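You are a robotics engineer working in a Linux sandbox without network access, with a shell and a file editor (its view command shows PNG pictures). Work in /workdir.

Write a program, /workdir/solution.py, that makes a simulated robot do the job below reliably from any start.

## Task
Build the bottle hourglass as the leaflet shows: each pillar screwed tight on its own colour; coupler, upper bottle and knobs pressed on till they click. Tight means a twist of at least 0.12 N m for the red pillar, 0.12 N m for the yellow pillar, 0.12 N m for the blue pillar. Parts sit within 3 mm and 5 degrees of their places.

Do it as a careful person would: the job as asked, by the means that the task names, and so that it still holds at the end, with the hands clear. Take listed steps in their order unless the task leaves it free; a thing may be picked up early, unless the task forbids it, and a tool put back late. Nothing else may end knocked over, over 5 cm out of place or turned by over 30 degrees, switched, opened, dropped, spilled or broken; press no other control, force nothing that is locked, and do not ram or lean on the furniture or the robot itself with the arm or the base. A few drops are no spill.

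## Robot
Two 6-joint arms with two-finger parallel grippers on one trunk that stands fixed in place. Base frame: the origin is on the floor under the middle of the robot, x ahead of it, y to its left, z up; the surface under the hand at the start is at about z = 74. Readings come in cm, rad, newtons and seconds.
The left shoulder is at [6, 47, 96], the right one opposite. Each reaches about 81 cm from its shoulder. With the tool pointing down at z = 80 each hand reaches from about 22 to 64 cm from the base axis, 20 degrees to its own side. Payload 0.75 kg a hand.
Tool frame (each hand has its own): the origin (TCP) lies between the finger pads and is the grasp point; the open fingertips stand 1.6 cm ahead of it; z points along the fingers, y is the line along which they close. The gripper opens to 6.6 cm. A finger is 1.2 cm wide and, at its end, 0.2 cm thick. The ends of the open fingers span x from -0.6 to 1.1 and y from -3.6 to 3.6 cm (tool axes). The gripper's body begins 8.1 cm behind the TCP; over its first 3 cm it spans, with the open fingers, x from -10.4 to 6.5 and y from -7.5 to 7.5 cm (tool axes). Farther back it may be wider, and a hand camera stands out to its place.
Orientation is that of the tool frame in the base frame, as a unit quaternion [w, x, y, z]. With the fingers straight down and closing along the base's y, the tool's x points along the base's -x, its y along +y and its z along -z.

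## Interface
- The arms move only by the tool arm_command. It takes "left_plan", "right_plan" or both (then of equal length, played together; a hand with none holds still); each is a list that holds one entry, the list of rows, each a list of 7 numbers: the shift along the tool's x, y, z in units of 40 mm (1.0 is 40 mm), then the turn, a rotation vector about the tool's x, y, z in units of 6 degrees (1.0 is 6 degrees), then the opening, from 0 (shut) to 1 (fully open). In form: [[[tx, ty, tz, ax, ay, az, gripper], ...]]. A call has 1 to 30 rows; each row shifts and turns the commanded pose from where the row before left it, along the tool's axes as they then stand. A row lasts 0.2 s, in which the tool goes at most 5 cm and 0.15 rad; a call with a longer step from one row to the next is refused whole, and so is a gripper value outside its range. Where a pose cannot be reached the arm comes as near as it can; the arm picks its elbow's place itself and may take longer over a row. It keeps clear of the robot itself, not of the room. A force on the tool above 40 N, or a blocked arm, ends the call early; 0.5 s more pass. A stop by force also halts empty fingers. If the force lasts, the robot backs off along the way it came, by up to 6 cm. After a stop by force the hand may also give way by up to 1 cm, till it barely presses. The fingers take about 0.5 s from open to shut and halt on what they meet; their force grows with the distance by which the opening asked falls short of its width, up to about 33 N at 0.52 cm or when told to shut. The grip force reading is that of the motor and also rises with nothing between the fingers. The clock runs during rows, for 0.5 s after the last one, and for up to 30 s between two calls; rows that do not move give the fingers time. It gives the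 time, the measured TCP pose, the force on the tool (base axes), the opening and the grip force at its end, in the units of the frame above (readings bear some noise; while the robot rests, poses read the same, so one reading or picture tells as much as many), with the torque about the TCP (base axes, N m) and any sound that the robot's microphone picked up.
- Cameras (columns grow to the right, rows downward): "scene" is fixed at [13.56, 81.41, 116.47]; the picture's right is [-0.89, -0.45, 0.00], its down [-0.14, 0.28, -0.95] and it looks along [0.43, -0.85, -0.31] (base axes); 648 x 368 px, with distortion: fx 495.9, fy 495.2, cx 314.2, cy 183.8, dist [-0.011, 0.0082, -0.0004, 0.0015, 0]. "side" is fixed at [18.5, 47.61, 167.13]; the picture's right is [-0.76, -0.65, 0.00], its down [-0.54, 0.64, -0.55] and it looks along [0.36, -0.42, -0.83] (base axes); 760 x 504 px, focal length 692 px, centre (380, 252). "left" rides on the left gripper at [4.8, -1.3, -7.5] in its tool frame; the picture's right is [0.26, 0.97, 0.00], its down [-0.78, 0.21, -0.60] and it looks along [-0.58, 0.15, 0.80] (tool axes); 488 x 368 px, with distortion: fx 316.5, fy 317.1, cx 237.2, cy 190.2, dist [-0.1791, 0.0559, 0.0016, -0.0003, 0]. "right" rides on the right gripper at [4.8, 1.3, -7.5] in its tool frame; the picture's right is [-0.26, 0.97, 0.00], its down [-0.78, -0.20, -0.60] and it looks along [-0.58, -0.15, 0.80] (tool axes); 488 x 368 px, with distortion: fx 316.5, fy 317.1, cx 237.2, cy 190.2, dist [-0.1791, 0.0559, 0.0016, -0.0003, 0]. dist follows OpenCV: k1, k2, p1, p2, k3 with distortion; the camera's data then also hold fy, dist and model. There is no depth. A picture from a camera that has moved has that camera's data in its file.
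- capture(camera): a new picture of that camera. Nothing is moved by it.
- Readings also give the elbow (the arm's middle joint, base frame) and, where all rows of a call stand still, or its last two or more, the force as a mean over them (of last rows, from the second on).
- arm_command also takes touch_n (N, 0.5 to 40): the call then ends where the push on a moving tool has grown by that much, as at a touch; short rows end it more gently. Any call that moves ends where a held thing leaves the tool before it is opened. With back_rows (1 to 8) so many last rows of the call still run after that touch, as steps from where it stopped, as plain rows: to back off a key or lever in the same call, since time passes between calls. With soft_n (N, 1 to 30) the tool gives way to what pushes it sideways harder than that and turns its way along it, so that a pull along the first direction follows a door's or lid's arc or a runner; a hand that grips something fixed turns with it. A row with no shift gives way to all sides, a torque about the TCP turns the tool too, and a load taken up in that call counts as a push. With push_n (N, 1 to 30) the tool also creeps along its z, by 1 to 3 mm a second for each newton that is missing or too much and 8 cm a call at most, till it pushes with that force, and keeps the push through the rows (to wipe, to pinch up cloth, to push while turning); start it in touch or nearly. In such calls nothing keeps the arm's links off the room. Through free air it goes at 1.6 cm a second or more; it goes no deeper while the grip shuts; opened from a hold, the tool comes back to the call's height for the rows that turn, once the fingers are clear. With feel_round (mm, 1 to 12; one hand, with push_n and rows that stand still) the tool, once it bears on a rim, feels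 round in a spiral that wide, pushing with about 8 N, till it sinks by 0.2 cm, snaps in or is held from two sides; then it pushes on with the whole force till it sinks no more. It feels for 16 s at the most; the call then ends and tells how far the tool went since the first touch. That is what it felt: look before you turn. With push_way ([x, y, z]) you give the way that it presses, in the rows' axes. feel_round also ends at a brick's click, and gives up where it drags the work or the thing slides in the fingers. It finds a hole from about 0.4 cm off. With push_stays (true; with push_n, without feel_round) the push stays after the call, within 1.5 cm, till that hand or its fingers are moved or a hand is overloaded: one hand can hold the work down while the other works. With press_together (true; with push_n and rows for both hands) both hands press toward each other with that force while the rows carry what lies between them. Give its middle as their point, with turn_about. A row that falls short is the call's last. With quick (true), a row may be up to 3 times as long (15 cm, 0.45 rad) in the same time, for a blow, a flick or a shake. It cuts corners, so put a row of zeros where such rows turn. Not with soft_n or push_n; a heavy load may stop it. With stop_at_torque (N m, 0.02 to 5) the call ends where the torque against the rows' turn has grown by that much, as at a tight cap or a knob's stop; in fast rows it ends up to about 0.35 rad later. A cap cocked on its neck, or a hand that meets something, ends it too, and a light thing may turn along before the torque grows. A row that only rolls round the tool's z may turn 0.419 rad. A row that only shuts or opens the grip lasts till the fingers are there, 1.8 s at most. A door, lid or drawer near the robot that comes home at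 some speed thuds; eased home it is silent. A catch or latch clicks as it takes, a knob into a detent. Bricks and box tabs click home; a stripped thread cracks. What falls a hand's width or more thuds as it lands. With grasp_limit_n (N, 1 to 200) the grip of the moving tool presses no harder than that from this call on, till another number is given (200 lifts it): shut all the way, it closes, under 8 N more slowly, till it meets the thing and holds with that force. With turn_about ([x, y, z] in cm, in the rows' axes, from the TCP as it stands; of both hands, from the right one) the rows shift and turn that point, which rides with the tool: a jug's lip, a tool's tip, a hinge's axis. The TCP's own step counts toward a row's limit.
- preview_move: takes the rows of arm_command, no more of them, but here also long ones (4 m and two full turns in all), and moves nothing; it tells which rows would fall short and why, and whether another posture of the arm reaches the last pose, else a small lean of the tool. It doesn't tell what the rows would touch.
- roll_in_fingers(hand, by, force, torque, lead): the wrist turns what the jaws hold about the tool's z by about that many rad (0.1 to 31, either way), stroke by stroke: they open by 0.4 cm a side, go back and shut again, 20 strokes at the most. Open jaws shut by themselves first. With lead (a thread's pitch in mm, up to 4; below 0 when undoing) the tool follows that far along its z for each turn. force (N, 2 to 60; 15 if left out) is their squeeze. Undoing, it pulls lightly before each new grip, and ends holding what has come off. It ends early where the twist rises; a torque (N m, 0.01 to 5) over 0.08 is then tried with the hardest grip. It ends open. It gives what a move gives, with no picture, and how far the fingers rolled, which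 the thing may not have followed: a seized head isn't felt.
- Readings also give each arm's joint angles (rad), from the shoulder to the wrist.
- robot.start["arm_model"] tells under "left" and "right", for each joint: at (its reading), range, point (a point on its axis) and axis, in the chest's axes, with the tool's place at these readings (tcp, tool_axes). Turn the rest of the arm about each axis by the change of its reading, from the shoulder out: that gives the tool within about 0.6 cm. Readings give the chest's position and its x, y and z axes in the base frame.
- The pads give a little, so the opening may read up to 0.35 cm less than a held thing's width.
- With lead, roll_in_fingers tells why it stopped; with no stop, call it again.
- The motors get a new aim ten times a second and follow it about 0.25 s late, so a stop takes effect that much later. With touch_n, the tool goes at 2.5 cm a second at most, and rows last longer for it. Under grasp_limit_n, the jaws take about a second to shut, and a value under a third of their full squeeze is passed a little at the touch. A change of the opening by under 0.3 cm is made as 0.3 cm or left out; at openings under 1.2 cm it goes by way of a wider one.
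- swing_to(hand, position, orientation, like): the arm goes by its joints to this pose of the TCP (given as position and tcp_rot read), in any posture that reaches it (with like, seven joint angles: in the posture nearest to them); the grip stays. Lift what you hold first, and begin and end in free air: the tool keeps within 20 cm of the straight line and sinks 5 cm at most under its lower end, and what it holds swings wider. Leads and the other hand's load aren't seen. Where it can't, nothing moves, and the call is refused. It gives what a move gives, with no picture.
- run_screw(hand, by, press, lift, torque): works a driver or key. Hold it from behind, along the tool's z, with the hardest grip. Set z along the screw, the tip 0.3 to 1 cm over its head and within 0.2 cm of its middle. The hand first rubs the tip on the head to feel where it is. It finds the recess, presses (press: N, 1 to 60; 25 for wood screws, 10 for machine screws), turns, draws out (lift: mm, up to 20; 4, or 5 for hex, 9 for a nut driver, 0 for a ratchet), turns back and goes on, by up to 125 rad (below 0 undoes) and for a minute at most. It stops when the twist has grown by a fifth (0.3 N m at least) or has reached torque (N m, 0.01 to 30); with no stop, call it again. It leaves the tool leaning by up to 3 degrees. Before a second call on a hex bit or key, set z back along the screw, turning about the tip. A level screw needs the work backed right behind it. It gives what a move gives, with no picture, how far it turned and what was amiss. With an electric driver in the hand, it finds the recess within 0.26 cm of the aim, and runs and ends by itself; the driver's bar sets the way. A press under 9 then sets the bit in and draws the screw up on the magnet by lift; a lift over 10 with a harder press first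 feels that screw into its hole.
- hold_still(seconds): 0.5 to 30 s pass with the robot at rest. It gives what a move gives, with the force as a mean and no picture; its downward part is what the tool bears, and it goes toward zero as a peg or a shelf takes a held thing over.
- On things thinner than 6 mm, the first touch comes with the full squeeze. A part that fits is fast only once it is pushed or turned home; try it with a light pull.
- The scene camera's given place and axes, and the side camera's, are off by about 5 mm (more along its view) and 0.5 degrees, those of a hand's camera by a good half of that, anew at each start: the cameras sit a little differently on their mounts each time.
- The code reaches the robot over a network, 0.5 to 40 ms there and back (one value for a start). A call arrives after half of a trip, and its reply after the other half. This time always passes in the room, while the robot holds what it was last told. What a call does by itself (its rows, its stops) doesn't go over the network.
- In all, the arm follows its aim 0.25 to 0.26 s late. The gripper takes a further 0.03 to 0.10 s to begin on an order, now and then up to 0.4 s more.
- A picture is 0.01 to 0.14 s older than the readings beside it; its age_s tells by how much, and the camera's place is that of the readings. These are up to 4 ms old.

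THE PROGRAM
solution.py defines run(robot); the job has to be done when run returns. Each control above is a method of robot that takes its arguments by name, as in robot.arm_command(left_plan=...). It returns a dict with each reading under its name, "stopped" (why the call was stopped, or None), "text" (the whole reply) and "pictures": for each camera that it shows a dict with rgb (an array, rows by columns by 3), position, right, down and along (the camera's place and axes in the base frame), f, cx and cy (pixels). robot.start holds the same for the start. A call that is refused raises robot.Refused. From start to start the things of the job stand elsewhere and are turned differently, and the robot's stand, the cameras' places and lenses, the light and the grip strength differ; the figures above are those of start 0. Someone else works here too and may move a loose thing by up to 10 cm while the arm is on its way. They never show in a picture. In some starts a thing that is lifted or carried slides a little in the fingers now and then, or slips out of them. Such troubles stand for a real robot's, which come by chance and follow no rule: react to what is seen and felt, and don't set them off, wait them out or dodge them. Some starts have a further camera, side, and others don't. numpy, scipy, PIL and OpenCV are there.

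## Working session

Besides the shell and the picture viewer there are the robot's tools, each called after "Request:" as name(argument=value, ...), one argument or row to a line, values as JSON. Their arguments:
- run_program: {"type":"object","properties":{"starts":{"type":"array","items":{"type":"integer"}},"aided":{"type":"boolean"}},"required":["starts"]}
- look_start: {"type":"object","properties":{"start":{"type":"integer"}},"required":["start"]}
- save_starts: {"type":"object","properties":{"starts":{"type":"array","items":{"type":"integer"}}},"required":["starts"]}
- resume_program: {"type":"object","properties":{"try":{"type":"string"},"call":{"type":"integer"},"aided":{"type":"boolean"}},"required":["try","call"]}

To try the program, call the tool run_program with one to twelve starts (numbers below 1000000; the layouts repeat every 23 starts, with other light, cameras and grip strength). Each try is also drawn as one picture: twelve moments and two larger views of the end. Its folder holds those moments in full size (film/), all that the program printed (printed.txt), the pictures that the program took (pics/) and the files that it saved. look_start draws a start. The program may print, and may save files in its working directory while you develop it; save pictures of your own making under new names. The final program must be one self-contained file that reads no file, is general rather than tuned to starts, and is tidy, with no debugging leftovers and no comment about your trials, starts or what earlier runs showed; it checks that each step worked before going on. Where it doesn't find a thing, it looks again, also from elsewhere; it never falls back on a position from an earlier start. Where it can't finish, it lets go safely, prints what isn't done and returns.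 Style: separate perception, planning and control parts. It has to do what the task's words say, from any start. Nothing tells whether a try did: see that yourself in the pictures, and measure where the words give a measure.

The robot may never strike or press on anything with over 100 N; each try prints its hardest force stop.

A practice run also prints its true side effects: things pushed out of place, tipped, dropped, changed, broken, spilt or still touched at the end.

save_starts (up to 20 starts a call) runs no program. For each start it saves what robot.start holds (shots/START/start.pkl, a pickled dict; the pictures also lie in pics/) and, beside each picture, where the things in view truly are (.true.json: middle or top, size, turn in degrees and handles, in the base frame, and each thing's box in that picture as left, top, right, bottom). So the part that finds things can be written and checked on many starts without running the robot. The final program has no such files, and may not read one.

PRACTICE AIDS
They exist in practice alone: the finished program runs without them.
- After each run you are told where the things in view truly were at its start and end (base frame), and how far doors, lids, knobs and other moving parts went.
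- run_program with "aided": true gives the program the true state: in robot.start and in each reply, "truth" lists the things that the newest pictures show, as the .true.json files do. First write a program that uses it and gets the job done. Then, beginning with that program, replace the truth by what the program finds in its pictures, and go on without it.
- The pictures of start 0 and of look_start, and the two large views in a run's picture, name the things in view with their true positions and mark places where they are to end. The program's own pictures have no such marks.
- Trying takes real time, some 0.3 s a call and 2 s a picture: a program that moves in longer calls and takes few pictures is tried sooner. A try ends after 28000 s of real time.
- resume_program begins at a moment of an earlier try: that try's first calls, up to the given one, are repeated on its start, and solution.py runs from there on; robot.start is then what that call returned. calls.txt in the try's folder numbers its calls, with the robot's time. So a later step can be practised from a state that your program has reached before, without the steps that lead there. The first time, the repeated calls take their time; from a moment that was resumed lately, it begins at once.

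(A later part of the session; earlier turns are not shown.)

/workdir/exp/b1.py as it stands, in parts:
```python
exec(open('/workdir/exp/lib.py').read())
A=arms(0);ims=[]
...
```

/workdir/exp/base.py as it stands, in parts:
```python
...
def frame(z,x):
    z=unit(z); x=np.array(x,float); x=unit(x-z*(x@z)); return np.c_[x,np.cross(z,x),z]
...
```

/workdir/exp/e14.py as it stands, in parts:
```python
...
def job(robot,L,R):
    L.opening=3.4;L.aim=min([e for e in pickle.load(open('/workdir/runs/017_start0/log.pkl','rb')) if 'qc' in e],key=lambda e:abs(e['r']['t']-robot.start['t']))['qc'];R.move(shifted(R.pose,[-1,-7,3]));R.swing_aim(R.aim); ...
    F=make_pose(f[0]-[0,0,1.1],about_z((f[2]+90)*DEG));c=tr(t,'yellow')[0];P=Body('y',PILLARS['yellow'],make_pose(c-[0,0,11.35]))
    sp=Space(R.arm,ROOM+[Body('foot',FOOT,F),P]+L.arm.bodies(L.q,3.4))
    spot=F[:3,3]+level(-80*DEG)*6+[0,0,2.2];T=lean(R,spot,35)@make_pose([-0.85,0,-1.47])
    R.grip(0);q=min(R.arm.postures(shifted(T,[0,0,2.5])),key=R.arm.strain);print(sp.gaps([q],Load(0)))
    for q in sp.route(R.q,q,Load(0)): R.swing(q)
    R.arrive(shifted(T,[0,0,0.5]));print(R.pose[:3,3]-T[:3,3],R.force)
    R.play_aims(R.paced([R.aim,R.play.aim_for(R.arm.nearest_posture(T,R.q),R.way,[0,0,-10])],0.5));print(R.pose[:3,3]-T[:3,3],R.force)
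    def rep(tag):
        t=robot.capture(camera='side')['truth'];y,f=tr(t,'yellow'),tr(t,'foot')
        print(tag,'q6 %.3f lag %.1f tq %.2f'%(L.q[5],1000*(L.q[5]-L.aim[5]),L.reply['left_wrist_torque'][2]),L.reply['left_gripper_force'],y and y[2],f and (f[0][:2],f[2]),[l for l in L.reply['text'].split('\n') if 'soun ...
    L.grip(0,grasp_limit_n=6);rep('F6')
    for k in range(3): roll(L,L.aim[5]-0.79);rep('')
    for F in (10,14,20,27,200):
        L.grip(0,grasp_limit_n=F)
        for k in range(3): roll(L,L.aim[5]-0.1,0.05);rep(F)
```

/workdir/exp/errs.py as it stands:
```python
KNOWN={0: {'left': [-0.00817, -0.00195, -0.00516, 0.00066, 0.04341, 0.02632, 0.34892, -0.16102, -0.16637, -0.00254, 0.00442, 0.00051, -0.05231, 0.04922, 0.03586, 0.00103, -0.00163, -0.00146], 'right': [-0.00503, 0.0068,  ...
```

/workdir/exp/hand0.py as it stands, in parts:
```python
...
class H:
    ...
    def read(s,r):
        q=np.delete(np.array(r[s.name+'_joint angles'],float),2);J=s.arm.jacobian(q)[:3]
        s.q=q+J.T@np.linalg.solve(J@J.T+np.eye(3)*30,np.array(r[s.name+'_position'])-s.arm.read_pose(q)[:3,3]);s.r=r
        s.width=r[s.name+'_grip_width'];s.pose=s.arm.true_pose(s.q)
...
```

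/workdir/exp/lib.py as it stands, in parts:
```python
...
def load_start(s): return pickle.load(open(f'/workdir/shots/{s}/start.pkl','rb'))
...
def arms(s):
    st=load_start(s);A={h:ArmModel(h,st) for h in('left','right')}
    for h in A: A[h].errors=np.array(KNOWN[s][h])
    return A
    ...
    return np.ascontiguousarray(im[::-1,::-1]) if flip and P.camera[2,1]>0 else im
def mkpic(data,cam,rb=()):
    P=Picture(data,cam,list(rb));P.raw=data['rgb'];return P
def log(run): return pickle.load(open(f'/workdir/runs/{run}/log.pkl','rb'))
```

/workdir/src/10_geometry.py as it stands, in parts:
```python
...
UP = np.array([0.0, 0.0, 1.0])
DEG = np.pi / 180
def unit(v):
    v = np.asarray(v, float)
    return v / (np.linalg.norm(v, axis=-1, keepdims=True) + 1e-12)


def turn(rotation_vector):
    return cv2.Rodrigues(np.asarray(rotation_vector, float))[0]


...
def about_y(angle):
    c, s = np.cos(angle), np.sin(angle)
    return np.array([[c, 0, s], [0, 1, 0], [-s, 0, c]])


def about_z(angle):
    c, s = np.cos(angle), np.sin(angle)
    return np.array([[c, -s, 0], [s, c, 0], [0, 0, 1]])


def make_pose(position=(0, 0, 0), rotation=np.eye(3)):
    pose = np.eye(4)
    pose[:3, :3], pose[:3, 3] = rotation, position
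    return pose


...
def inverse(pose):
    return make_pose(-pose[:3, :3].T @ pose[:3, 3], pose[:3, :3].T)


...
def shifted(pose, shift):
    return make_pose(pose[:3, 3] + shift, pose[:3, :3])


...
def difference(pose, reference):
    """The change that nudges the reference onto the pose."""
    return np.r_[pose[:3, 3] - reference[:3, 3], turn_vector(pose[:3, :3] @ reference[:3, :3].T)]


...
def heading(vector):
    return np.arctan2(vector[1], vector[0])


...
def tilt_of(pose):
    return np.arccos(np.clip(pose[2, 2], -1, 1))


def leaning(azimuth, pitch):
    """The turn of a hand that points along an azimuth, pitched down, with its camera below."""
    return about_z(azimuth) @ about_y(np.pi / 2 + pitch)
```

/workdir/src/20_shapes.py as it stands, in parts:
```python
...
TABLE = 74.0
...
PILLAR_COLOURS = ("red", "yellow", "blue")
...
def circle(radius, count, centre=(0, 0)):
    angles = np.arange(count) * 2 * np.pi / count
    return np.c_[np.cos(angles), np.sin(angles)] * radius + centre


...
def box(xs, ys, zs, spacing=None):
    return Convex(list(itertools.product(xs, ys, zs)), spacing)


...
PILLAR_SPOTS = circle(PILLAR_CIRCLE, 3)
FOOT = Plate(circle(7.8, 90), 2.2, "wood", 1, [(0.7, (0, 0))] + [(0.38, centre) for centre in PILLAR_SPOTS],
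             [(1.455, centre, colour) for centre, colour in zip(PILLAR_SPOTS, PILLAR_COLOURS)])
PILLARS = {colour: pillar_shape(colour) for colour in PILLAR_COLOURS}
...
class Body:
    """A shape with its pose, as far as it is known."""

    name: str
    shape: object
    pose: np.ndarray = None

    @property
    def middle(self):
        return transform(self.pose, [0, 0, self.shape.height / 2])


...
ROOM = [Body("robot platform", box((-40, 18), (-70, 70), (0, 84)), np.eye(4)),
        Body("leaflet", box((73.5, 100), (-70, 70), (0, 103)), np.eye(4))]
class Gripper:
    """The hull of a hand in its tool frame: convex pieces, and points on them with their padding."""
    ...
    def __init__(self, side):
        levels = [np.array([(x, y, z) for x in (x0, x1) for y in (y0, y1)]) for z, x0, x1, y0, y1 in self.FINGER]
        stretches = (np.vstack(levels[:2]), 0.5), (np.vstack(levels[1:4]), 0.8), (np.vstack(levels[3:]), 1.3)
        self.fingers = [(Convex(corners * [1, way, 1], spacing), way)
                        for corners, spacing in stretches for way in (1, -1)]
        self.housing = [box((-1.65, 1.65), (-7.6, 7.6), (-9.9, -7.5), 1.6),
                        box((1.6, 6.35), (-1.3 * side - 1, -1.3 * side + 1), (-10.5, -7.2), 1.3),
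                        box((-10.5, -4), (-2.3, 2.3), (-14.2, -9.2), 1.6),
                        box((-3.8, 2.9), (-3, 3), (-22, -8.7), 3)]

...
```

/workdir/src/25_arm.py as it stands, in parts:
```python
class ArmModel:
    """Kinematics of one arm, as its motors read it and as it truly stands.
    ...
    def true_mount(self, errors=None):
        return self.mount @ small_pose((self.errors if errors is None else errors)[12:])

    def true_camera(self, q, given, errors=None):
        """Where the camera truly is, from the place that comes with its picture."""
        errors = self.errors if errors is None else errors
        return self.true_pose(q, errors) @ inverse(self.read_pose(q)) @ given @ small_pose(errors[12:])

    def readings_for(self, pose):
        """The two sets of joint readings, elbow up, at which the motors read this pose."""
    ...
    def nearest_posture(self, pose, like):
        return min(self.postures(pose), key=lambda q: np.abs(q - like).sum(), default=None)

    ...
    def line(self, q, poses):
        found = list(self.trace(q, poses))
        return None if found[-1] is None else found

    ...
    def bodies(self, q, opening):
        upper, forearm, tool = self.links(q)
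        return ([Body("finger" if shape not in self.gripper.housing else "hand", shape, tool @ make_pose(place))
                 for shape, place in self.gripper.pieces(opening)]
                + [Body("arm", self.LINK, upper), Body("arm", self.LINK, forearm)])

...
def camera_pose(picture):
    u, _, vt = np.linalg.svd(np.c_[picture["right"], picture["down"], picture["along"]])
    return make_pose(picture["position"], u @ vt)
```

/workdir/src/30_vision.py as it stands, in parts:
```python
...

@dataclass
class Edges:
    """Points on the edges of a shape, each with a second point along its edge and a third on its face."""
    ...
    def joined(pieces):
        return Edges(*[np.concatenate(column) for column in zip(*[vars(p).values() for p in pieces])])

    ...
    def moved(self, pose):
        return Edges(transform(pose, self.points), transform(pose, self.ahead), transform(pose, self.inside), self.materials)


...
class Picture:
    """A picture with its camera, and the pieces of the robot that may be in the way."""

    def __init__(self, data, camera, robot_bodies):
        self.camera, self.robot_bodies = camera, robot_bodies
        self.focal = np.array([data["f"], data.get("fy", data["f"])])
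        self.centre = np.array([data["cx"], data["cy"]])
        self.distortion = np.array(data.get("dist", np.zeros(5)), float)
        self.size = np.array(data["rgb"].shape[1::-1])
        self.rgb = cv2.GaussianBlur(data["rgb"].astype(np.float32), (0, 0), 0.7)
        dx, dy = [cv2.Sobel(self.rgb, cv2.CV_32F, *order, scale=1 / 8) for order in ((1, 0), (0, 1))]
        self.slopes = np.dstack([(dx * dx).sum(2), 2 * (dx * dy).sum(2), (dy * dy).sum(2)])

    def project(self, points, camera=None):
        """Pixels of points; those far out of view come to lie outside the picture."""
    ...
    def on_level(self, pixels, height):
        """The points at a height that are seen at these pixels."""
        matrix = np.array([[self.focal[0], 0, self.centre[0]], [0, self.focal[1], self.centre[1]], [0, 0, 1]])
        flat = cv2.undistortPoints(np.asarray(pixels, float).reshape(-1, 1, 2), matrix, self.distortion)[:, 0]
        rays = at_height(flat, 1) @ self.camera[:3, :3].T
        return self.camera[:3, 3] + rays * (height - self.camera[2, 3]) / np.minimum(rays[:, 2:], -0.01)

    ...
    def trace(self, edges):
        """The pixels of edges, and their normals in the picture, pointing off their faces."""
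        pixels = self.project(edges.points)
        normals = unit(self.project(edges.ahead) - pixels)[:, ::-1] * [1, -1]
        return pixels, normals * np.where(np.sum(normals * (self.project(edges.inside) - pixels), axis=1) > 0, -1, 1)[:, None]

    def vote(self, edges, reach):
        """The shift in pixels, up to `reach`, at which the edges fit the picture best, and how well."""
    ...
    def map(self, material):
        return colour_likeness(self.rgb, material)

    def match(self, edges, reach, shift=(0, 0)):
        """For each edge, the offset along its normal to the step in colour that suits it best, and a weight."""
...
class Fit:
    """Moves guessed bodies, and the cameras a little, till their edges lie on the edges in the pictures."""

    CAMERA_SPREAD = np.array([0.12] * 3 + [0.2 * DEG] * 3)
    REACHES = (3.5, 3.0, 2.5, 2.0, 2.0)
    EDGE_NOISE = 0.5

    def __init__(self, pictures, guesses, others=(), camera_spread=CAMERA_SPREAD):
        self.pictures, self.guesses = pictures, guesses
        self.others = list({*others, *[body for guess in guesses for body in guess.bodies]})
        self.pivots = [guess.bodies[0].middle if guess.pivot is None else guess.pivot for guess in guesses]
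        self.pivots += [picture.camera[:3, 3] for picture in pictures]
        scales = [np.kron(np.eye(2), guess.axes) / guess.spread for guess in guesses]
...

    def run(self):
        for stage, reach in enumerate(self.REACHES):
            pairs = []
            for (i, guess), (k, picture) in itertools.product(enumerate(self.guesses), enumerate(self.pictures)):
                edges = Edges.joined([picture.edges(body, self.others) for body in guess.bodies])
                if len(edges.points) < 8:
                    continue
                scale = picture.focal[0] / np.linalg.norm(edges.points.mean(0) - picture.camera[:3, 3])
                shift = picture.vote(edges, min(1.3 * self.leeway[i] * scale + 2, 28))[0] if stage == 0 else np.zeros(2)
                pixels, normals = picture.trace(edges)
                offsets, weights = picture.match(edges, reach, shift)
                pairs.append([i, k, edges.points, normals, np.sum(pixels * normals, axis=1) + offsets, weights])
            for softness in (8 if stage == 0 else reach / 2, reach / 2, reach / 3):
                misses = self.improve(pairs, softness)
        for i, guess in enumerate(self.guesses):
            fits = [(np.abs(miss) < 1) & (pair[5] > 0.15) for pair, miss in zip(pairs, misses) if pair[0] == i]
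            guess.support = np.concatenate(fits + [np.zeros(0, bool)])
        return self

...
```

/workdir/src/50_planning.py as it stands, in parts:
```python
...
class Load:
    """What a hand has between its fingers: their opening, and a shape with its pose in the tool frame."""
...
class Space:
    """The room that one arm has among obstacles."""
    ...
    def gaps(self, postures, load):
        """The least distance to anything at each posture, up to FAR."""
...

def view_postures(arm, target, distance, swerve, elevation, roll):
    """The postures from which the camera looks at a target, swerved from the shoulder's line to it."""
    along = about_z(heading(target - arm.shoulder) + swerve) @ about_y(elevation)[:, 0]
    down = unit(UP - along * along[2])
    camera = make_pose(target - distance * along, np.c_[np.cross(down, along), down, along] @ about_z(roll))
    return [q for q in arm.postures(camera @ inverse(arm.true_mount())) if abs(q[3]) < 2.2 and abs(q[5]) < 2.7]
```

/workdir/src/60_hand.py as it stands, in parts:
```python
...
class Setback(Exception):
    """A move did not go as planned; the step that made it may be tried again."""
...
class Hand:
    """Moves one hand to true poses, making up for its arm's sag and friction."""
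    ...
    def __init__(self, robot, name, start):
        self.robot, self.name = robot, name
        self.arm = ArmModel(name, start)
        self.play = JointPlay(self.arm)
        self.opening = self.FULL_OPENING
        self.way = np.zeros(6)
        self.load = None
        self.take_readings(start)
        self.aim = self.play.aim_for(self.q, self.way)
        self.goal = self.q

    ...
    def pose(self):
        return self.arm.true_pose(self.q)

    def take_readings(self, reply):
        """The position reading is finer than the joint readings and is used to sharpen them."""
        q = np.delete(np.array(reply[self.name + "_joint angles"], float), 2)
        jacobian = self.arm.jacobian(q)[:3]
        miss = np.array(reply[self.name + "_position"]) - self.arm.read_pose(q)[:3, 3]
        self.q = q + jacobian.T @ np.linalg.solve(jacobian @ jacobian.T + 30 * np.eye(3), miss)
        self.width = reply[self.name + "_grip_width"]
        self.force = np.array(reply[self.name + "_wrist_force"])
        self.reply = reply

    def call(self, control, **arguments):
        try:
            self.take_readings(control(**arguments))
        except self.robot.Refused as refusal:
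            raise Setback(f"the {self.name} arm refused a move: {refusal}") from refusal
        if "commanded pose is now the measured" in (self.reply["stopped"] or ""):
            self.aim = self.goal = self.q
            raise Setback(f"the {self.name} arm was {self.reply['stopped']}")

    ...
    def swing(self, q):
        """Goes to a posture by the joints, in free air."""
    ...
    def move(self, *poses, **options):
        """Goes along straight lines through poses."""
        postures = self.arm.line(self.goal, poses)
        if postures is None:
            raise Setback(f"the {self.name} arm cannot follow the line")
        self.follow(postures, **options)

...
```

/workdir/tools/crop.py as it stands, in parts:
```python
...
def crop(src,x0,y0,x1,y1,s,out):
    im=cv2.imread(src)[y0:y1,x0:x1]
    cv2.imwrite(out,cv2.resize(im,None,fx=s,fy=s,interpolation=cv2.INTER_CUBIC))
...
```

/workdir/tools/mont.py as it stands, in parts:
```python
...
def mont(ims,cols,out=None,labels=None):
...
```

```bash
cd /workdir && python3 - <<'EOF'
import re
p='src/30_vision.py';s=open(p).read()
s=s.replace('''    def __init__(self, data, camera, robot_bodies):
        self.camera, self.robot_bodies = camera, robot_bodies
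''','''    def __init__(self, data, arm, q, robot_bodies):
        self.arm, self.q, self.given, self.robot_bodies = arm, q, camera_pose(data), robot_bodies
        self.camera, self.maps = arm.true_camera(q, self.given), {}
''')
s=s.replace('''        return colour_likeness(self.rgb, material)
''','''        if material not in self.maps:
            self.maps[material] = colour_likeness(self.rgb, material)
        return self.maps[material]
''')
s=s.replace('''    def run(self):
        for stage, reach in enumerate(self.REACHES):
            pairs = []''','''    def run(self, search=True):
        for stage, reach in list(enumerate(self.REACHES))[0 if search else 3:]:
            pairs = []''')
open(p,'w').write(s)
EOF
cat > src/28_colours.py <<'EOF'


DULL = ("wood", "black", "glass")
COLOURS = {}
EOF
cat > src/35_calibration.py <<'EOF'


def paint_spots(picture, colour, height):
    """The middles of the patches of a paint that are about as large as a ring on the foot."""
    hue, saturation, value = cv2.split(cv2.cvtColor(picture.rgb.astype(np.uint8), cv2.COLOR_RGB2HSV))
    mask = {"red": ((hue < 5) | (hue > 168)) & (saturation > 90) & (value > 90),
            "yellow": (hue > 19) & (hue < 36) & (saturation > 100) & (value > 120),
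            "blue": (hue > 103) & (hue < 135) & (saturation > 60) & (value > 60)}[colour]
    for contour in cv2.findContours(mask.astype(np.uint8), cv2.RETR_EXTERNAL, cv2.CHAIN_APPROX_NONE)[0]:
        if len(contour) > 15:
            middle, radius = cv2.minEnclosingCircle(picture.on_level(contour, height)[:, :2].astype(np.float32))
            if 1.0 < radius < 2.1:
                yield np.array([*middle, TABLE])


def find_foot(picture, others):
    """The foot's pose as this picture shows it, from any two of its coloured rings, or None."""
    spots = [list(paint_spots(picture, colour, TABLE + FOOT.height)) for colour in PILLAR_COLOURS]
    best, camera = (0.55, None, picture.camera), picture.camera
    for i, j in ((0, 1), (1, 2), (2, 0)):
        side = PILLAR_SPOTS[j] - PILLAR_SPOTS[i]
        for a, b in itertools.product(spots[i], spots[j]):
            if abs(np.linalg.norm(b - a) / np.linalg.norm(side) - 1) < 0.15 and best[0] < 0.8:
                rotation = about_z(heading(b - a) - heading(side))
                middle = (a + b) / 2 - rotation[:, :2] @ (PILLAR_SPOTS[i] + side / 2)
                foot, picture.camera = Body("foot", FOOT, make_pose(middle, rotation)), camera
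                guess = Guess([foot], STILL)
                for _ in range(2):
                    Fit([picture], [guess], others, Calibration.LOOSE).run(reach=3)
                if len(guess.support) > 80 and guess.support.mean() > best[0]:
                    best = guess.support.mean(), foot.pose, picture.camera
    picture.camera = best[2]
    return best[1]


class Calibration:
    """Learns the errors of both arms, and the foot's place, from where the cameras see the foot.

    The foot gets a new place whenever it may have moved.
    """

    LOOSE = np.array([3.0] * 3 + [4 * DEG] * 3)
    NOISE = np.array([0.04] * 3 + [0.08 * DEG] * 3)

    def __init__(self, arms):
        self.arms, self.sightings, self.places = arms, [], []

    @property
    def foot_pose(self):
        return make_pose([*self.places[-1][:2], TABLE], about_z(self.places[-1][2]))

    def new_place(self, pose):
        self.places.append(np.array([*pose[:2, 3], heading(pose[:, 0])]))

    def add(self, picture, frame, others):
        """Takes in a picture whose camera has been fitted to the frame, the bodies fixed on the foot."""
        guess = Guess(frame, STILL)
        fit = Fit([picture], [guess], others, self.LOOSE).run(reach=0)
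        if guess.support.sum() < 60 or guess.support.mean() < 0.5:
            return False
        arm, q, given = picture.arm, picture.q, picture.given
        camera = arm.true_camera(q, given)
        slopes = np.zeros((6, len(self.arms), len(arm.errors)))
        slopes[:, self.arms.index(arm)] = np.transpose([
            difference(arm.true_camera(q, given, arm.errors + 1e-4 * change), camera) / 1e-4
            for change in np.eye(len(arm.errors))])
        weight = np.linalg.inv(fit.covariance[6:, 6:] + np.diag(self.NOISE ** 2))
        self.sightings.append((arm, q, given, inverse(frame[0].pose) @ picture.camera,
                               slopes.reshape(6, -1), weight, len(self.places) - 1))
        for _ in range(4):
            self.improve()
        return True

    def improve(self):
        """One Gauss-Newton step over all sightings, in which those that disagree count little."""
        errors = np.concatenate([arm.errors for arm in self.arms])
        prior = np.tile(ArmModel.ERROR_SPREAD, len(self.arms)) ** -2
        normal = np.diag(np.r_[prior, np.full(3 * len(self.places), 0.01)])
        gradient, self.surprises = np.r_[prior * errors, np.zeros(3 * len(self.places))], []
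        for arm, q, given, seen, slopes, weight, place in self.sightings:
            x, y, yaw = self.places[place]
            measured = make_pose([x, y, TABLE], about_z(yaw)) @ seen
            miss = difference(arm.true_camera(q, given), measured)
            moves = np.zeros((6, len(self.places), 3))
            moves[:, place] = np.c_[np.eye(6, 2), np.r_[np.cross(UP, measured[:3, 3] - [x, y, 0]), UP]]
            jacobian = np.c_[slopes, -moves.reshape(6, -1)]
            self.surprises.append(np.sqrt(miss @ weight @ miss))
            weighted = jacobian.T @ weight / max(1.0, self.surprises[-1] / 4)
            normal, gradient = normal + weighted @ jacobian, gradient + weighted @ miss
        step = -np.linalg.solve(normal, gradient)
        for arm, values in zip(self.arms, np.split(errors + step[:len(errors)], len(self.arms))):
            arm.errors = values
        self.places = list(self.places + step[len(errors):].reshape(-1, 3))
EOF
python3 - <<'EOF'
p='/workdir/src/30_vision.py';s=open(p).read()
s=s.replace('''    def run(self, search=True):
        for stage, reach in list(enumerate(self.REACHES))[0 if search else 3:]:
            pairs = []
            for (i, guess), (k, picture) in itertools.product(enumerate(self.guesses), enumerate(self.pictures)):
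                edges = Edges.joined([picture.edges(body, self.others) for body in guess.bodies])
                if len(edges.points) < 8:
                    continue
                scale = picture.focal[0] / np.linalg.norm(edges.points.mean(0) - picture.camera[:3, 3])
                shift = picture.vote(edges, min(1.3 * self.leeway[i] * scale + 2, 28))[0] if stage == 0 else np.zeros(2)
                pixels, normals = picture.trace(edges)
                offsets, weights = picture.match(edges, reach, shift)
                pairs.append([i, k, edges.points, normals, np.sum(pixels * normals, axis=1) + offsets, weights])
            for softness in (8 if stage == 0 else reach / 2, reach / 2, reach / 3):
                misses = self.improve(pairs, softness)
''','''    def run(self, reach=28):
        """Each guess is first searched for, up to `reach` pixels off; with none it is only refined."""
        for stage, band in list(enumerate(self.BANDS))[0 if reach else 3:]:
            pairs = []
            for (i, guess), (k, picture) in itertools.product(enumerate(self.guesses), enumerate(self.pictures)):
                edges = Edges.joined([picture.edges(body, self.others) for body in guess.bodies])
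                if len(edges.points) < 8:
                    continue
                scale = picture.focal[0] / np.linalg.norm(edges.points.mean(0) - picture.camera[:3, 3])
                shift = np.zeros(2) if stage else picture.vote(edges, min(1.3 * self.leeway[i] * scale + 2, reach))[0]
                pixels, normals = picture.trace(edges)
                offsets, weights = picture.match(edges, band, shift)
                pairs.append([i, k, edges.points, normals, np.sum(pixels * normals, axis=1) + offsets, weights])
            for softness in (band / 2 if stage else 8, band / 2, band / 3):
                misses = self.improve(pairs, softness)
''').replace("REACHES = (3.5","BANDS = (3.5")
s=s.replace('''@dataclass
class Guess:''','''STILL = np.full(6, 1e-5)


@dataclass
class Guess:''')
open(p,'w').write(s)
p='/workdir/exp/lib.py';s=open(p).read()
s=s.replace('''def mkpic(data,cam,rb=()):
    P=Picture(data,cam,list(rb));P.raw=data['rgb'];return P''','''def mkpic(data,arm,q,rb=()):
    P=Picture(data,arm,q,list(rb));P.raw=data['rgb'];return P''')
open(p,'w').write(s)
EOF
cat > exp/b2.py <<'EOF'
exec(open('/workdir/exp/lib.py').read())
for s in (0,1,23):
    st=load_start(s);A={h:ArmModel(h,st) for h in('left','right')};K=arms(s)
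    cal=Calibration(list(A.values()));foot=Body('foot',FOOT);t=time.time();n=0
    for e in log(f'005_start{s}'):
        if 'pic' not in e: continue
        h=e['h'];q=np.delete(np.array(e['r'][h+'_joint angles']),2)
        P=mkpic(e['pic'],A[h],q,A[h].bodies(q,6.6));foot.pose=find_foot(P,[]);n+=1
        if foot.pose is None: print('none',n);continue
        if not cal.places: cal.new_place(foot.pose)
        ok=cal.add(P,[foot],[])
    print(s,n,len(cal.sightings),cal.places,time.time()-t,np.array(cal.surprises).round(0))
    for h in A: print(h,np.degrees(A[h].errors[:6]),A[h].errors[6:9],A[h].errors[12:15],'\n    ',np.degrees(K[h].errors[:6]),K[h].errors[6:9],K[h].errors[12:15])
EOF
python3 exp/b2.py
```

```text
Traceback (most recent call last):
  File "/workdir/exp/b2.py", line 12, in <module>
    print(s,n,len(cal.sightings),cal.places,time.time()-t,np.array(cal.surprises).round(0))
                                                                   ^^^^^^^^^^^^^
AttributeError: 'Calibration' object has no attribute 'surprises'
```

```bash
cd /workdir && python3 - <<'EOF'
exec(open('/workdir/exp/lib.py').read())
L=log('005_start0');print(len(L),L[3].keys());
import inspect
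s=0;st=load_start(s);A={h:ArmModel(h,st) for h in('left','right')}
for e in L[:3]:
    h=e['h'];q=np.delete(np.array(e['r'][h+'_joint angles']),2);print(e['pic'].keys())
    P=mkpic(e['pic'],A[h],q,A[h].bodies(q,6.6));print([list(paint_spots(P,c,76.2)) for c in PILLAR_COLOURS])
    print(find_foot(P,[]))
EOF
```

```text
Traceback (most recent call last):
  File "<stdin>", line 2, in <module>
KeyError: 3
```

```bash
cd /workdir && python3 - <<'EOF'
exec(open('/workdir/exp/lib.py').read())
L=log('005_start0');print({k:(type(v),len(v)) for k,v in L.items()})
EOF
sed -n 60,90p exp/cal.py
```

```text
{'log': (<class 'list'>, 94), 'truth': (<class 'list'>, 16)}
        for r,t in zip(rr,tt):
            T=T4(rv(r.ravel()),t.ravel());W=Tc@T;e=np.linalg.norm(W[:3,3]-foot)+20*np.linalg.norm(W[:3,2]-[0,0,1])
            if e<9 and(best is None or e<best[0]): best=(e,T)
if __name__=='__main__':
    D=[];ims=[]
    for s in [0,1,23]:
        d=pickle.load(open(f'runs/005_start{s}/log.pkl','rb'));ft=[t for t in d['truth'] if 'foot' in t['name']][0];foot=np.array(ft['centre'])+[0,0,1.1]
        for e in d['log']:
            if e['pic'] is None: continue
            for order in (['red','yellow','blue'],):
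                T=init(e['pic'],foot,order)
            if T is None: continue
            T,ms,res=fitfoot(e['pic'],T,G0);e.update(T=T,s=s,foot=foot,yaw=ft['yaw'],ms=ms);D.append(e)
    print(len(D)); g=dict(G0); keys=[k for k in g if k not in('brass','R')]
    for it in range(3):
        A=[]
        for e in D[::3]:
            m,n,ok=e['ms']
            def f(x):
                gg=dict(g);gg.update({k:g[k]+x[6+i] for i,k in enumerate(keys)});P,_=samples(gg)
                return ((proj(e['pic'],ap(e['T']@dT(x),P[ok]))-m[ok])*n[ok]).sum(1)
            A.append(least_squares(f,np.zeros(6+len(keys)),loss='cauchy',f_scale=0.4).x[6:])
        for i,k in enumerate(keys): g[k]+=np.median(A,0)[i]
        print(g)
        for e in D: e['T'],e['ms'],res=fitfoot(e['pic'],e['T'],g);e['res']=np.median(abs(res));e['n']=(abs(res)<0.5).sum()
    print(np.percentile([e['res'] for e in D],[10,50,90]))
    for e in D[::9]:
        W=camT(e['pic'])@e['T'];print(e['s'],e['h'],W[:3,3]-e['foot'],np.degrees(Rot.from_matrix(W[:3,:3]@Rz(-np.radians(e['yaw']))).as_rotvec()),e['n'])
    pickle.dump((D,g),open('exp/cal.pkl','wb'))
```

```bash
cd /workdir && sed -i "s/for e in log(f'005_start{s}'):/for e in log(f'005_start{s}')['log']:/; s/if 'pic' not in e: continue/if e['pic'] is None: continue/" exp/b2.py && python3 exp/b2.py
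```

```text
0 74 74 [array([48.58, -1.18, -1.46])] 9.814970970153809 [1. 1. 1. 1. 1. 0. 1. 2. 1. 1. 1. 1. 1. 1. 2. 2. 1. 1. 1. 1. 1. 1. 1. 1. 2. 2. 2. 2. 1. 1. 1. 1. 1. 2. 1. 1. 1. 1. 1. 1. 2. 2. 2. 1. 1. 1. 1. 0. 1. 1. 0. 1. 3. 1. 1. 2. 1. 1. 5. 1. 2. 3. 1. 1. 1. 0.
 1. 1. 1. 1. 1. 1. 1. 1.]
left [-0.97 -0.33 -0.19  0.03  2.45  1.47] [ 0.    0.21 -0.07] [-0.05  0.06 -0.02] 
     [-0.47 -0.11 -0.3   0.04  2.49  1.51] [ 0.35 -0.16 -0.17] [-0.05  0.05  0.04]
right [ 0.16  0.3  -0.16  2.62 -2.48 -0.24] [-0.   -0.21  0.08] [ 0.06 -0.03  0.23] 
     [-0.29  0.39 -0.12  2.64 -2.5  -0.23] [-0.46 -0.64  0.03] [ 0.05 -0.05  0.29]
1 74 74 [array([45.91, -2.32, -0.31])] 9.265932083129883 [1. 1. 2. 1. 1. 1. 1. 2. 1. 1. 1. 1. 1. 1. 1. 1. 2. 1. 1. 1. 0. 0. 2. 4. 1. 1. 1. 1. 1. 0. 1. 1. 1. 1. 1. 1. 1. 1. 2. 1. 1. 1. 1. 1. 1. 0. 1. 1. 1. 1. 1. 1. 2. 1. 1. 1. 1. 1. 1. 1. 1. 1. 1. 1. 1. 1.
 1. 1. 1. 1. 1. 1. 1. 1.]
left [-0.3  -0.07  0.03  2.42  0.07 -3.04] [-0.    0.25 -0.09] [ 0.21 -0.19 -0.51] 
     [-0.63  0.07 -0.    2.37  0.09 -3.2 ] [ 0.06  0.34 -0.17] [ 0.22 -0.25 -0.44]
right [-1.03 -0.24 -0.17  2.13  2.52 -1.35] [ 0.   -0.25  0.02] [ 0.21 -0.09 -0.39] 
     [-0.83 -0.26  0.01  2.08  2.44 -1.28] [ 0.55 -0.06  0.01] [ 0.2  -0.15 -0.28]
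23 74 74 [array([48.59, -1.17, -1.46])] 10.27306079864502 [2. 1. 1. 1. 1. 1. 1. 2. 2. 1. 1. 1. 1. 1. 2. 2. 2. 1. 2. 2. 2. 1. 1. 2. 2. 2. 2. 2. 1. 1. 1. 1. 1. 2. 2. 1. 1. 1. 1. 1. 3. 2. 2. 2. 1. 1. 1. 1. 1. 1. 1. 1. 2. 1. 1. 1. 1. 2. 4. 2. 2. 3. 1. 1. 1. 1.
 1. 1. 1. 1. 1. 4. 1. 1.]
left [-0.97 -0.29 -0.21  0.02  2.45  1.57] [ 0.    0.2  -0.07] [0.15 0.03 0.18] 
     [-0.48  0.03 -0.36  0.05  2.46  1.6 ] [ 0.32 -0.15 -0.09] [0.14 0.01 0.27]
right [ 0.12  0.37 -0.2   2.63 -2.46  0.03] [-0.   -0.2   0.11] [ 0.09 -0.2  -0.28] 
     [-0.35  0.41 -0.12  2.64 -2.5   0.03] [-0.48 -0.62  0.08] [ 0.09 -0.23 -0.19]
```

```bash
cd /workdir
python3 - <<'EOF'
p='/workdir/src/50_planning.py';s=open(p).read()
a=s.index('def view_postures')
s=s[:a]+'''def view_postures(arm, target, distance, swerve, elevation, roll, dodge=9 * DEG):
    """The postures from which the camera looks at a target, swerved from the shoulder's line to it.

    The target lies by `dodge` off the middle of the picture, on the side away from the fingers.
    """
    along = about_z(heading(target - arm.shoulder) + swerve * DEG) @ about_y(elevation * DEG)[:, 0]
    down = unit(UP - along * along[2])
    axes = np.c_[np.cross(down, along), down, along] @ about_z((roll - 15 * arm.side) * DEG) @ turn([-dodge, 0, 0])
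    postures = arm.postures(make_pose(target - distance * along, axes) @ inverse(arm.true_mount()))
    return [q for q in postures if abs(q[3]) < 2.2 and abs(q[5]) < 2.7]


def nearest_view(space, target, least_distance, swerve, elevation, roll, load):
    """The posture in free air that has such a view from the least distance, or None."""
    postures = [q for distance in least_distance * 1.09 ** np.arange(11)
                for q in view_postures(space.arm, target, distance, swerve, elevation, roll)]
    return next((q for q in postures if space.gaps([q], load)[0] > space.SAFE + 0.2), None)
'''
open(p,'w').write(s)
p='/workdir/src/60_hand.py';s=open(p).read()
s=s.replace('''        self.load = None
        self.take_readings(start)''','''        self.other = self.held = self.hold = None
        self.take_readings(start)''')
s=s.replace('''    def take_readings(self, reply):''','''    @property
    def load(self):
        if self.held is None:
            return Load(self.opening)
        return Load(self.width, self.held.shape, self.hold, max(tilt_of(self.held.pose), self.held.lean) + 0.1)

    def bodies(self):
        return self.arm.bodies(self.q, self.width)

    def take_readings(self, reply):''')
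s=s.replace('''        self.reply = reply

''','''        self.reply = reply
        if self.held is not None:
            self.held.pose = self.pose @ self.hold

''')
s=s.replace('''        if "commanded pose is now the measured" in (self.reply["stopped"] or ""):
            self.aim = self.goal = self.q
''','''        self.other.take_readings(self.reply)
        if "commanded pose is now the measured" in (self.reply["stopped"] or ""):
            for hand in (self, self.other):
                hand.aim = hand.goal = hand.q
''')
s+='''
    def shoot(self):
        data = self.robot.capture(camera=self.name)["pictures"][self.name]
        fingers = [body for body in self.bodies() if body.name == "finger"]
        return Picture(data, self.arm, self.q, fingers + self.other.bodies())
'''
open(p,'w').write(s)
p='/workdir/src/20_shapes.py';s=open(p).read()
s=s.replace('''    pose: np.ndarray = None

    @property
    def middle''','''    pose: np.ndarray = None
    lean: float = np.pi

    @property
    def middle''')
open(p,'w').write(s)
EOF
cat > src/65_rig.py <<'EOF'


class Rig:
    """Both hands, and what is known of the things round them."""

    UNSEEN = Body("all that may stand on the table", box((18, 100), (-80, 80), (0, 99)), np.eye(4))

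    def __init__(self, robot):
        self.left, self.right = self.hands = [Hand(robot, name, robot.start) for name in ("left", "right")]
        self.left.other, self.right.other = self.right, self.left
        self.calibration = Calibration([hand.arm for hand in self.hands])
        self.foot = Body("foot", FOOT)
        self.frame = [self.foot]
        self.things = []
        self.unseen = [self.UNSEEN]

    def space(self, hand, without=(), alone=False):
        things = [body for body in self.things if body is not hand.held and body not in without]
        return Space(hand.arm, ROOM + self.unseen + things + ([] if alone else hand.other.bodies()))

    def travel(self, hand, q):
        """Swings a hand through free air to a posture; the other one makes way if it has to."""
        route = self.space(hand).route(hand.goal, q, hand.load)
        if route is None or self.space(hand).gaps([q], hand.load)[0] < self.space(hand, alone=True).gaps([q], hand.load)[0] - 0.5:
            self.park(hand.other)
            route = self.space(hand).route(hand.goal, q, hand.load)
        if route is None:
            raise Setback(f"there is no free way for the {hand.name} hand")
        for posture in route:
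            hand.swing(posture)

    def park(self, hand):
        spot = np.array([30, 33 * hand.arm.side, 108])
        q = hand.arm.nearest_posture(make_pose(spot, leaning(heading(spot - hand.arm.shoulder), 70 * DEG)), np.zeros(6))
        if np.abs(q - hand.goal).max() > 0.1:
            route = self.space(hand).route(hand.goal, q, hand.load)
            if route is None:
                raise Setback(f"the {hand.name} hand cannot make way")
            for posture in route:
                hand.swing(posture)

    def view(self, hand, target, distance, swerve=0, elevation=60, roll=0):
        """A picture of a place, or None if the hand cannot take it so."""
        q = nearest_view(self.space(hand, alone=True), np.array(target, float), distance, swerve, elevation, roll, hand.load)
        if q is None:
            return None
        self.travel(hand, q)
        return hand.shoot()

    def move_frame(self, foot_pose):
        motion = foot_pose @ inverse(self.foot.pose)
        for body in self.frame:
            body.pose = motion @ body.pose
EOF
cat > exp/dev.py <<'EOF'


import pickle,io,os,traceback,time
np.set_printoptions(precision=2,suppress=True,linewidth=200)
class DEV: rig=None;robot=None;f=None;npic=0;names=None
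def _names():
    if DEV.names is None:
        N={}
        for k,v in list(globals().items()):
            if isinstance(v,(Lathe,Plate,Convex)): N['S:'+k]=v
        for k,v in PILLARS.items(): N['P:'+k]=v
        for k in ('FRAME_TRAY','BOTTLE_TRAY'):
            for i,(s,_) in enumerate(getattr(globals()[k],'fittings',globals()[k])): N['T:%s%d'%(k,i)]=s
        for k,v in list(globals().items()):
            if isinstance(v,type) and v.__module__==Hand.__module__: N['C:'+k]=v
        N['U']=Rig.UNSEEN;DEV.names=N
    return DEV.names
class _P(pickle.Pickler):
    def persistent_id(s,o):
        if o is DEV.robot and o is not None: return 'robot'
        if isinstance(o,Gripper): return 'G:%d'%o.side
        return s.ids.get(id(o))
class _U(pickle.Unpickler):
    def persistent_load(s,k):
        if k=='robot': return DEV.robot
        if k[:2]=='G:': return Gripper(int(k[2:]))
        return _names()[k]
def dumps(o):
    b=io.BytesIO();p=_P(b);p.ids={id(v):k for k,v in _names().items()};p.dump(o);return b.getvalue()
def loads(b): return _U(io.BytesIO(b)).load()
def note(**e):
    if DEV.f is None: DEV.f=open('log.pkl','wb')
    pickle.dump(e,DEV.f);DEV.f.flush()
def say(*a): note(kind='say',text=' '.join(str(x) for x in a),t=DEV.rig.left.reply['t'] if DEV.rig else 0)
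_call=Hand.call
def _logged(self,control,**a):
    try: _call(self,control,**a)
    except Setback as e: say('SETBACK',e);raise
    finally:
        self.reply={k:v for k,v in self.reply.items() if k not in('pictures','truth','arm_model')};self.other.reply=self.reply
        note(kind=getattr(control,'__name__','call'),h=self.name,q=self.q,qc=self.aim,goal=self.goal,pose=self.pose,r=self.reply)
Hand.call=_logged
_shoot=Hand.shoot
def _shot(self):
    cap=self.robot.capture;got={}
    class Spy:
        Refused=self.robot.Refused
        def capture(s,**a): got.update(cap(**a));return got
    r,self.robot=self.robot,Spy()
    try: P=_shoot(self)
    finally: self.robot=r
    P.index=DEV.npic;P.truth=DEV.truth=got.get('truth');d=got['pictures'][self.name]
    for h in DEV.rig.hands: h.reply={k:v for k,v in h.reply.items() if k not in('pictures','truth','arm_model')}
    note(kind='pic',index=DEV.npic,h=self.name,t=self.reply['t'],pic={k:v for k,v in d.items() if k!='rgb'},truth=got.get('truth'),rig=dumps(DEV.rig));DEV.npic+=1
    return P
Hand.shoot=_shot
_init=Rig.__init__
def _rinit(self,robot):
    DEV.robot=robot;_init(self,robot);DEV.rig=self
Rig.__init__=_rinit
def checkpoint(tag,obj=None): note(kind='state',tag=tag,t=DEV.rig.left.reply['t'],rig=dumps(DEV.rig),obj=dumps(obj))
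def read_log(run):
    f=open(f'/workdir/runs/{run}/log.pkl','rb');o=[]
    while True:
        try: o.append(pickle.load(f))
        except EOFError: return o
def restore(robot,run):
    DEV.robot=robot;e=[e for e in read_log(run) if 'rig' in e and e['t']<=robot.start['t']+0.01][-1]
    rig=DEV.rig=loads(e['rig'])
    for h in rig.hands: h.take_readings(robot.start)
    print('restored',e['kind'],e.get('tag'),e['t'],robot.start['t']);return rig
def tr(truth,name,near=None):
    c=[t for t in truth or [] if name in t['name']]
    if near is not None: c.sort(key=lambda t:np.linalg.norm(np.array(t['centre'])-near))
    return c and (np.array(c[0]['centre']),c[0]['tilt'],c[0]['yaw'])
EOF
sed -i 's/        levels = \[np.array(\[(x, y, z) for x in (x0, x1)/        self.side = side\n&/' src/20_shapes.py
cat > exp/f1.py <<'EOF'
def run(robot):
    rig=Rig(robot);foot=rig.foot;cal=rig.calibration
    for h in rig.hands:
        if h.pose[2,3]<106: h.move(shifted(h.pose,(107-h.pose[2,3])*UP))
    rig.park(rig.right)
    for h in rig.hands:
        s=h.arm.side
        for v in ((0,55,0),(30,50,40),(0,65,90),(20,70,150),(0,40,0),(-30,50,-40),(0,65,-90)):
            P=rig.view(h,[50,-4,76] if foot.pose is None else foot.middle,24,*v)
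            if P is None: print('noview',h.name,v);continue
            pose=find_foot(P,[])
            if pose is None: print('nofoot',h.name,v);continue
            foot.pose=pose
            if not cal.places: cal.new_place(pose)
            if not cal.add(P,[foot],[]): print('noadd')
            foot.pose=cal.foot_pose
        checkpoint('cal '+h.name)
        for t,el in (((42,14),70),((58,14),55),((60,34),55),((42,36),75)):
            if rig.view(h,[t[0],t[1]*s,75],24,0,el) is None: print('noview',t)
        rig.park(h)
    checkpoint('end');print(np.array(cal.surprises).round(0),cal.places,h.reply['t'],time.process_time())
EOF
cat > exp/lib.py <<'EOF'
import glob,pickle,sys,json,os,time
for _f in sorted(glob.glob('/workdir/src/[0-8]*.py'))+['/workdir/exp/dev.py']: exec(compile(open(_f).read(),_f,'exec'))
sys.path.insert(0,'/workdir/tools'); from mont import mont
def load_start(s): return pickle.load(open(f'/workdir/shots/{s}/start.pkl','rb'))
def proj(pic,Pc):
    x=Pc[...,0]/Pc[...,2];y=Pc[...,1]/Pc[...,2];k1,k2,p1,p2,_=pic.get('dist',np.zeros(5));r=x*x+y*y;f=1+k1*r+k2*r*r
    return np.stack([pic['f']*(x*f+2*p1*x*y+p2*(r+2*x*x))+pic['cx'],pic.get('fy',pic['f'])*(y*f+p1*(r+2*y*y)+2*p2*x*y)+pic['cy']],-1)
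def plane(P,o,ex,ey,xr,yr,ppc,step=1,gamma=0.65):
    xs=np.arange(xr[0],xr[1],1/ppc);ys=np.arange(yr[1],yr[0],-1/ppc);uv=P.project(o+xs[None,:,None]*ex+ys[:,None,None]*ey).astype(np.float32)
    im=cv2.remap(np.ascontiguousarray(P.raw[...,::-1]),uv[...,0],uv[...,1],cv2.INTER_CUBIC);im=(255*(im/255.)**gamma).astype(np.uint8);ov=im.copy()
    for x in np.arange(np.ceil(xr[0]/step)*step,xr[1],step):
        u=int(round((x-xr[0])*ppc));cv2.line(ov,(u,0),(u,2000),(255,255,0),1);cv2.putText(im,'%g'%x,(u+2,12),0,0.35,(0,0,255),1)
    for y in np.arange(np.ceil(yr[0]/step)*step,yr[1],step):
        u=int(round((yr[1]-y)*ppc));cv2.line(ov,(0,u),(2000,u),(255,255,0),1);cv2.putText(im,'%g'%y,(2,u-2),0,0.35,(0,0,255),1)
    return cv2.addWeighted(im,0.8,ov,0.2,0)
exec(open('/workdir/exp/errs.py').read())
def arms(s):
    st=load_start(s);A={h:ArmModel(h,st) for h in('left','right')}
    for h in A: A[h].errors=np.array(KNOWN[s][h])
    return A
def mkpic(data,arm,q,rb=()):
    P=Picture(data,arm,q,list(rb));P.raw=data['rgb'];return P
def pic004(name,A):
    p=json.load(open(f'/workdir/runs/004_start0/pics/{name}.json'));p['rgb']=cv2.imread(f'/workdir/runs/004_start0/pics/{name}.png')[...,::-1].copy()
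    a=A[name.split('_')[1]];C=camera_pose(p);q=min(a.readings_for(C@inverse(a.mount)),key=lambda q:abs(q[3])+0.3*abs(q[5]))
    return mkpic(p,a,q)
def draw(P,bodies,scale=2,others=None,flip=True,crop=None,step=4.0,gamma=0.8):
    im=cv2.resize((255*(np.clip(P.raw,0,255)/255.)**gamma).astype(np.uint8)[...,::-1],None,fx=scale,fy=scale,interpolation=cv2.INTER_CUBIC)
    for b in bodies:
        if not hasattr(b.shape,'looks') or not b.shape.looks: continue
        e=P.edges(b,bodies if others is None else others,step)
        for u in P.project(e.points): cv2.circle(im,tuple(np.round(((u+0.5)*scale-0.5)*8).astype(int).tolist()),int(3+1.5*scale),(0,255,0),-1,cv2.LINE_AA,3)
    if crop is not None:
        c=np.round(P.project(crop[0])*scale).astype(int);h=int(crop[1]*scale*P.focal[0]/np.linalg.norm(crop[0]-P.camera[:3,3]))
        im=cv2.getRectSubPix(im,(2*h,2*h),tuple(c.astype(float)))
        if len(crop)>2: im=cv2.resize(im,(crop[2],crop[2]),interpolation=cv2.INTER_AREA)
    return np.ascontiguousarray(im[::-1,::-1]) if flip and P.camera[2,1]>0 else im
def log(run): return pickle.load(open(f'/workdir/runs/{run}/log.pkl','rb'))
class Run:
    def __init__(s,name):
        s.name=name=os.path.basename(glob.glob('/workdir/runs/'+name)[-1]);s.log=read_log(name);s.pics=[e for e in s.log if e['kind']=='pic'];s.start=int(name.split('start')[1])
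        s.files=[f for f in sorted(glob.glob(f'/workdir/runs/{name}/pics/*.png'),key=lambda f:int(os.path.basename(f).split('_')[0])) if not os.path.basename(f).startswith('000_')][-len(s.pics):]
    def rig(s,i): return loads(s.pics[i]['rig'])
    def state(s,tag): return loads([e for e in s.log if e['kind']=='state' and e['tag']==tag][-1]['rig'])
    def pic(s,i,errors_of=None):
        e=s.pics[i];rig=s.rig(i);h=getattr(rig,e['h'])
        if errors_of:
            for a,b in zip(rig.hands,errors_of.hands): a.arm.errors=b.arm.errors
        P=mkpic(dict(e['pic'],rgb=cv2.imread(s.files[i])[...,::-1].copy()),h.arm,h.q,[b for b in h.bodies() if b.name=='finger']+h.other.bodies());P.rig=rig;P.truth=e['truth'];P.index=i;return P
    def says(s):
        for e in s.log:
            if e['kind']=='say': print('%6.1f'%e['t'],e['text'])
def truth0(s):
    o={}
    for f in glob.glob(f'/workdir/shots/{s}/pics/*.true.json'):
        for t in json.load(open(f))['things']: o[t['name'],tuple(t['centre'])]=t
    return list(o.values())
EOF
cat > tools/show.py <<'EOF'
exec(open('/workdir/exp/lib.py').read())
R=Run(sys.argv[1]);s=float(sys.argv[3]);idx=[int(a) for a in sys.argv[4:] if a!='m'] or range(len(R.pics));ims=[]
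for i in idx:
    P=R.pic(i);im=draw(P,P.rig.things if 'm' in sys.argv else [],max(s,1),gamma=0.85)
    ims.append(im if s>=1 else cv2.resize(im,None,fx=s,fy=s,interpolation=cv2.INTER_AREA))
mont(ims,int(sys.argv[2]),'/workdir/v/a.png',[f"{i} {R.pics[i]['h']} {R.pics[i]['t']}" for i in idx])
EOF
./mk.sh src/[0-8]* exp/dev.py exp/f1.py
```

```text
(no output)
```

Request:
run_program(
  starts=[0,8],
  aided=true,
)

```text
start 0: the program ran to its end; ended at 38 s after 47 calls; force stops 0; side effects: none; picture: runs/024_start0/film.png
truly, at the start (base frame, cm): hourglass foot middle [48.5, -2.0, 75.1], turned -175.0 degrees; brass collar middle [55.7, 34.2, 75.0], turned -33.0 degrees; brass collar middle [52.1, 29.6, 75.0], turned 156.0 degrees; brass collar middle [59.3, 28.3, 75.0], turned 40.0 degrees; three-armed yoke middle [51.6, 18.5, 76.0], turned 90.0 degrees; cork cup middle [56.2, -39.0, 75.7], turned 158.0 degrees; cork cup middle [44.2, -34.7, 75.7], turned -88.0 degrees; sand-filled mini bottle middle [58.0, -21.0, 79.1], turned -74.0 degrees; red pillar middle [65.0, 24.0, 86.0], turned -90.0 degrees; ball knob middle [60.5, 20.6, 75.7], turned -84.0 degrees; yellow pillar middle [65.0, 16.0, 86.0], turned -90.0 degrees; ball knob middle [39.0, 24.1, 75.1], turned 58.0 degrees; blue pillar middle [65.0, 32.0, 86.0], turned -90.0 degrees; ball knob middle [64.8, 38.4, 75.1], turned -118.0 degrees; neck coupler middle [64.7, -35.6, 76.1], turned -172.0 degrees; empty mini bottle middle [60.6, -29.7, 79.1], turned -83.0 degrees
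truly, at the end (base frame, cm): hourglass foot middle [48.5, -2.0, 75.1], turned -175.0 degrees; brass collar middle [55.7, 34.2, 75.0], turned -33.0 degrees; brass collar middle [52.1, 29.6, 75.0], turned 156.0 degrees; brass collar middle [59.3, 28.3, 75.0], turned 40.0 degrees; three-armed yoke middle [51.6, 18.5, 76.0], turned 90.0 degrees; cork cup middle [56.2, -39.0, 75.7], turned 158.0 degrees; cork cup middle [44.2, -34.7, 75.7], turned -88.0 degrees; sand-filled mini bottle middle [58.0, -21.0, 79.1], turned -74.0 degrees; red pillar middle [65.0, 24.0, 86.0], turned -90.0 degrees; ball knob middle [60.5, 20.6, 75.7], turned -84.0 degrees; yellow pillar middle [65.0, 16.0, 86.0], turned -90.0 degrees; ball knob middle [39.0, 24.1, 75.1], turned 58.0 degrees; blue pillar middle [65.0, 32.0, 86.0], turned -90.0 degrees; ball knob middle [64.8, 38.4, 75.1], turned -118.0 degrees; neck coupler middle [64.7, -35.6, 76.1], turned -172.0 degrees; empty mini bottle middle [60.6, -29.7, 79.1], turned -83.0 degrees
[2. 3. 1. 1. 2. 1. 2. 2. 3. 1. 3. 3. 2. 1.] [array([48.64, -1.32, -1.47])] 38.1 3.087440798

start 8: the program ran to its end; ended at 41 s after 48 calls; force stops 0; side effects: none; picture: runs/024_start8/film.png
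truly, at the start (base frame, cm): hourglass foot middle [53.0, -6.9, 75.1], turned 155.0 degrees; brass collar middle [59.7, 26.9, 75.0], turned -16.0 degrees; brass collar middle [39.2, 19.7, 74.4], turned 71.0 degrees; brass collar middle [42.1, 8.1, 75.0], turned 2.0 degrees; three-armed yoke middle [51.6, 13.5, 76.0], turned 90.0 degrees; cork cup middle [43.8, -31.7, 75.7], turned -101.0 degrees; cork cup middle [46.8, -39.8, 75.7], turned -91.0 degrees; sand-filled mini bottle middle [54.5, -40.7, 79.1], turned 132.0 degrees; red pillar middle [65.0, 19.0, 86.0], turned -90.0 degrees; ball knob middle [61.0, 38.9, 75.0], turned -150.0 degrees; yellow pillar middle [65.0, 11.0, 86.0], turned -90.0 degrees; ball knob middle [66.8, 38.2, 75.0], turned 43.0 degrees; blue pillar middle [65.0, 27.0, 86.0], turned -90.0 degrees; ball knob middle [55.3, 28.8, 75.7], turned -12.0 degrees; neck coupler middle [36.7, -43.8, 75.4], turned -94.0 degrees; empty mini bottle middle [57.0, -26.7, 79.1], turned 59.0 degrees
truly, at the end (base frame, cm): hourglass foot middle [53.0, -6.9, 75.1], turned 155.0 degrees; brass collar middle [59.7, 26.9, 75.0], turned -16.0 degrees; brass collar middle [39.2, 19.7, 74.4], turned 71.0 degrees; brass collar middle [42.1, 8.1, 75.0], turned 2.0 degrees; three-armed yoke middle [51.6, 13.5, 76.0], turned 90.0 degrees; cork cup middle [43.8, -31.7, 75.7], turned -101.0 degrees; cork cup middle [46.8, -39.8, 75.7], turned -91.0 degrees; sand-filled mini bottle middle [54.5, -40.7, 79.1], turned 132.0 degrees; red pillar middle [65.0, 19.0, 86.0], turned -90.0 degrees; ball knob middle [61.0, 38.9, 75.0], turned -150.0 degrees; yellow pillar middle [65.0, 11.0, 86.0], turned -90.0 degrees; ball knob middle [66.8, 38.2, 75.0], turned 43.0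 degrees; blue pillar middle [65.0, 27.0, 86.0], turned -90.0 degrees; ball knob middle [55.3, 28.8, 75.7], turned -12.0 degrees; neck coupler middle [36.7, -43.8, 75.4], turned -94.0 degrees; empty mini bottle middle [57.0, -26.7, 79.1], turned 59.0 degrees
[3. 3. 2. 3. 3. 3. 2. 2. 2. 1. 2. 3. 2. 1.] [array([53.01, -6.48, -2.  ])] 41.4 3.130709539
```

```bash
cd /workdir && python3 tools/show.py 024_start8 4 0.8 0 1 2 3 7 8 9 10 18 19 20 21
```

```text
(no output)
```

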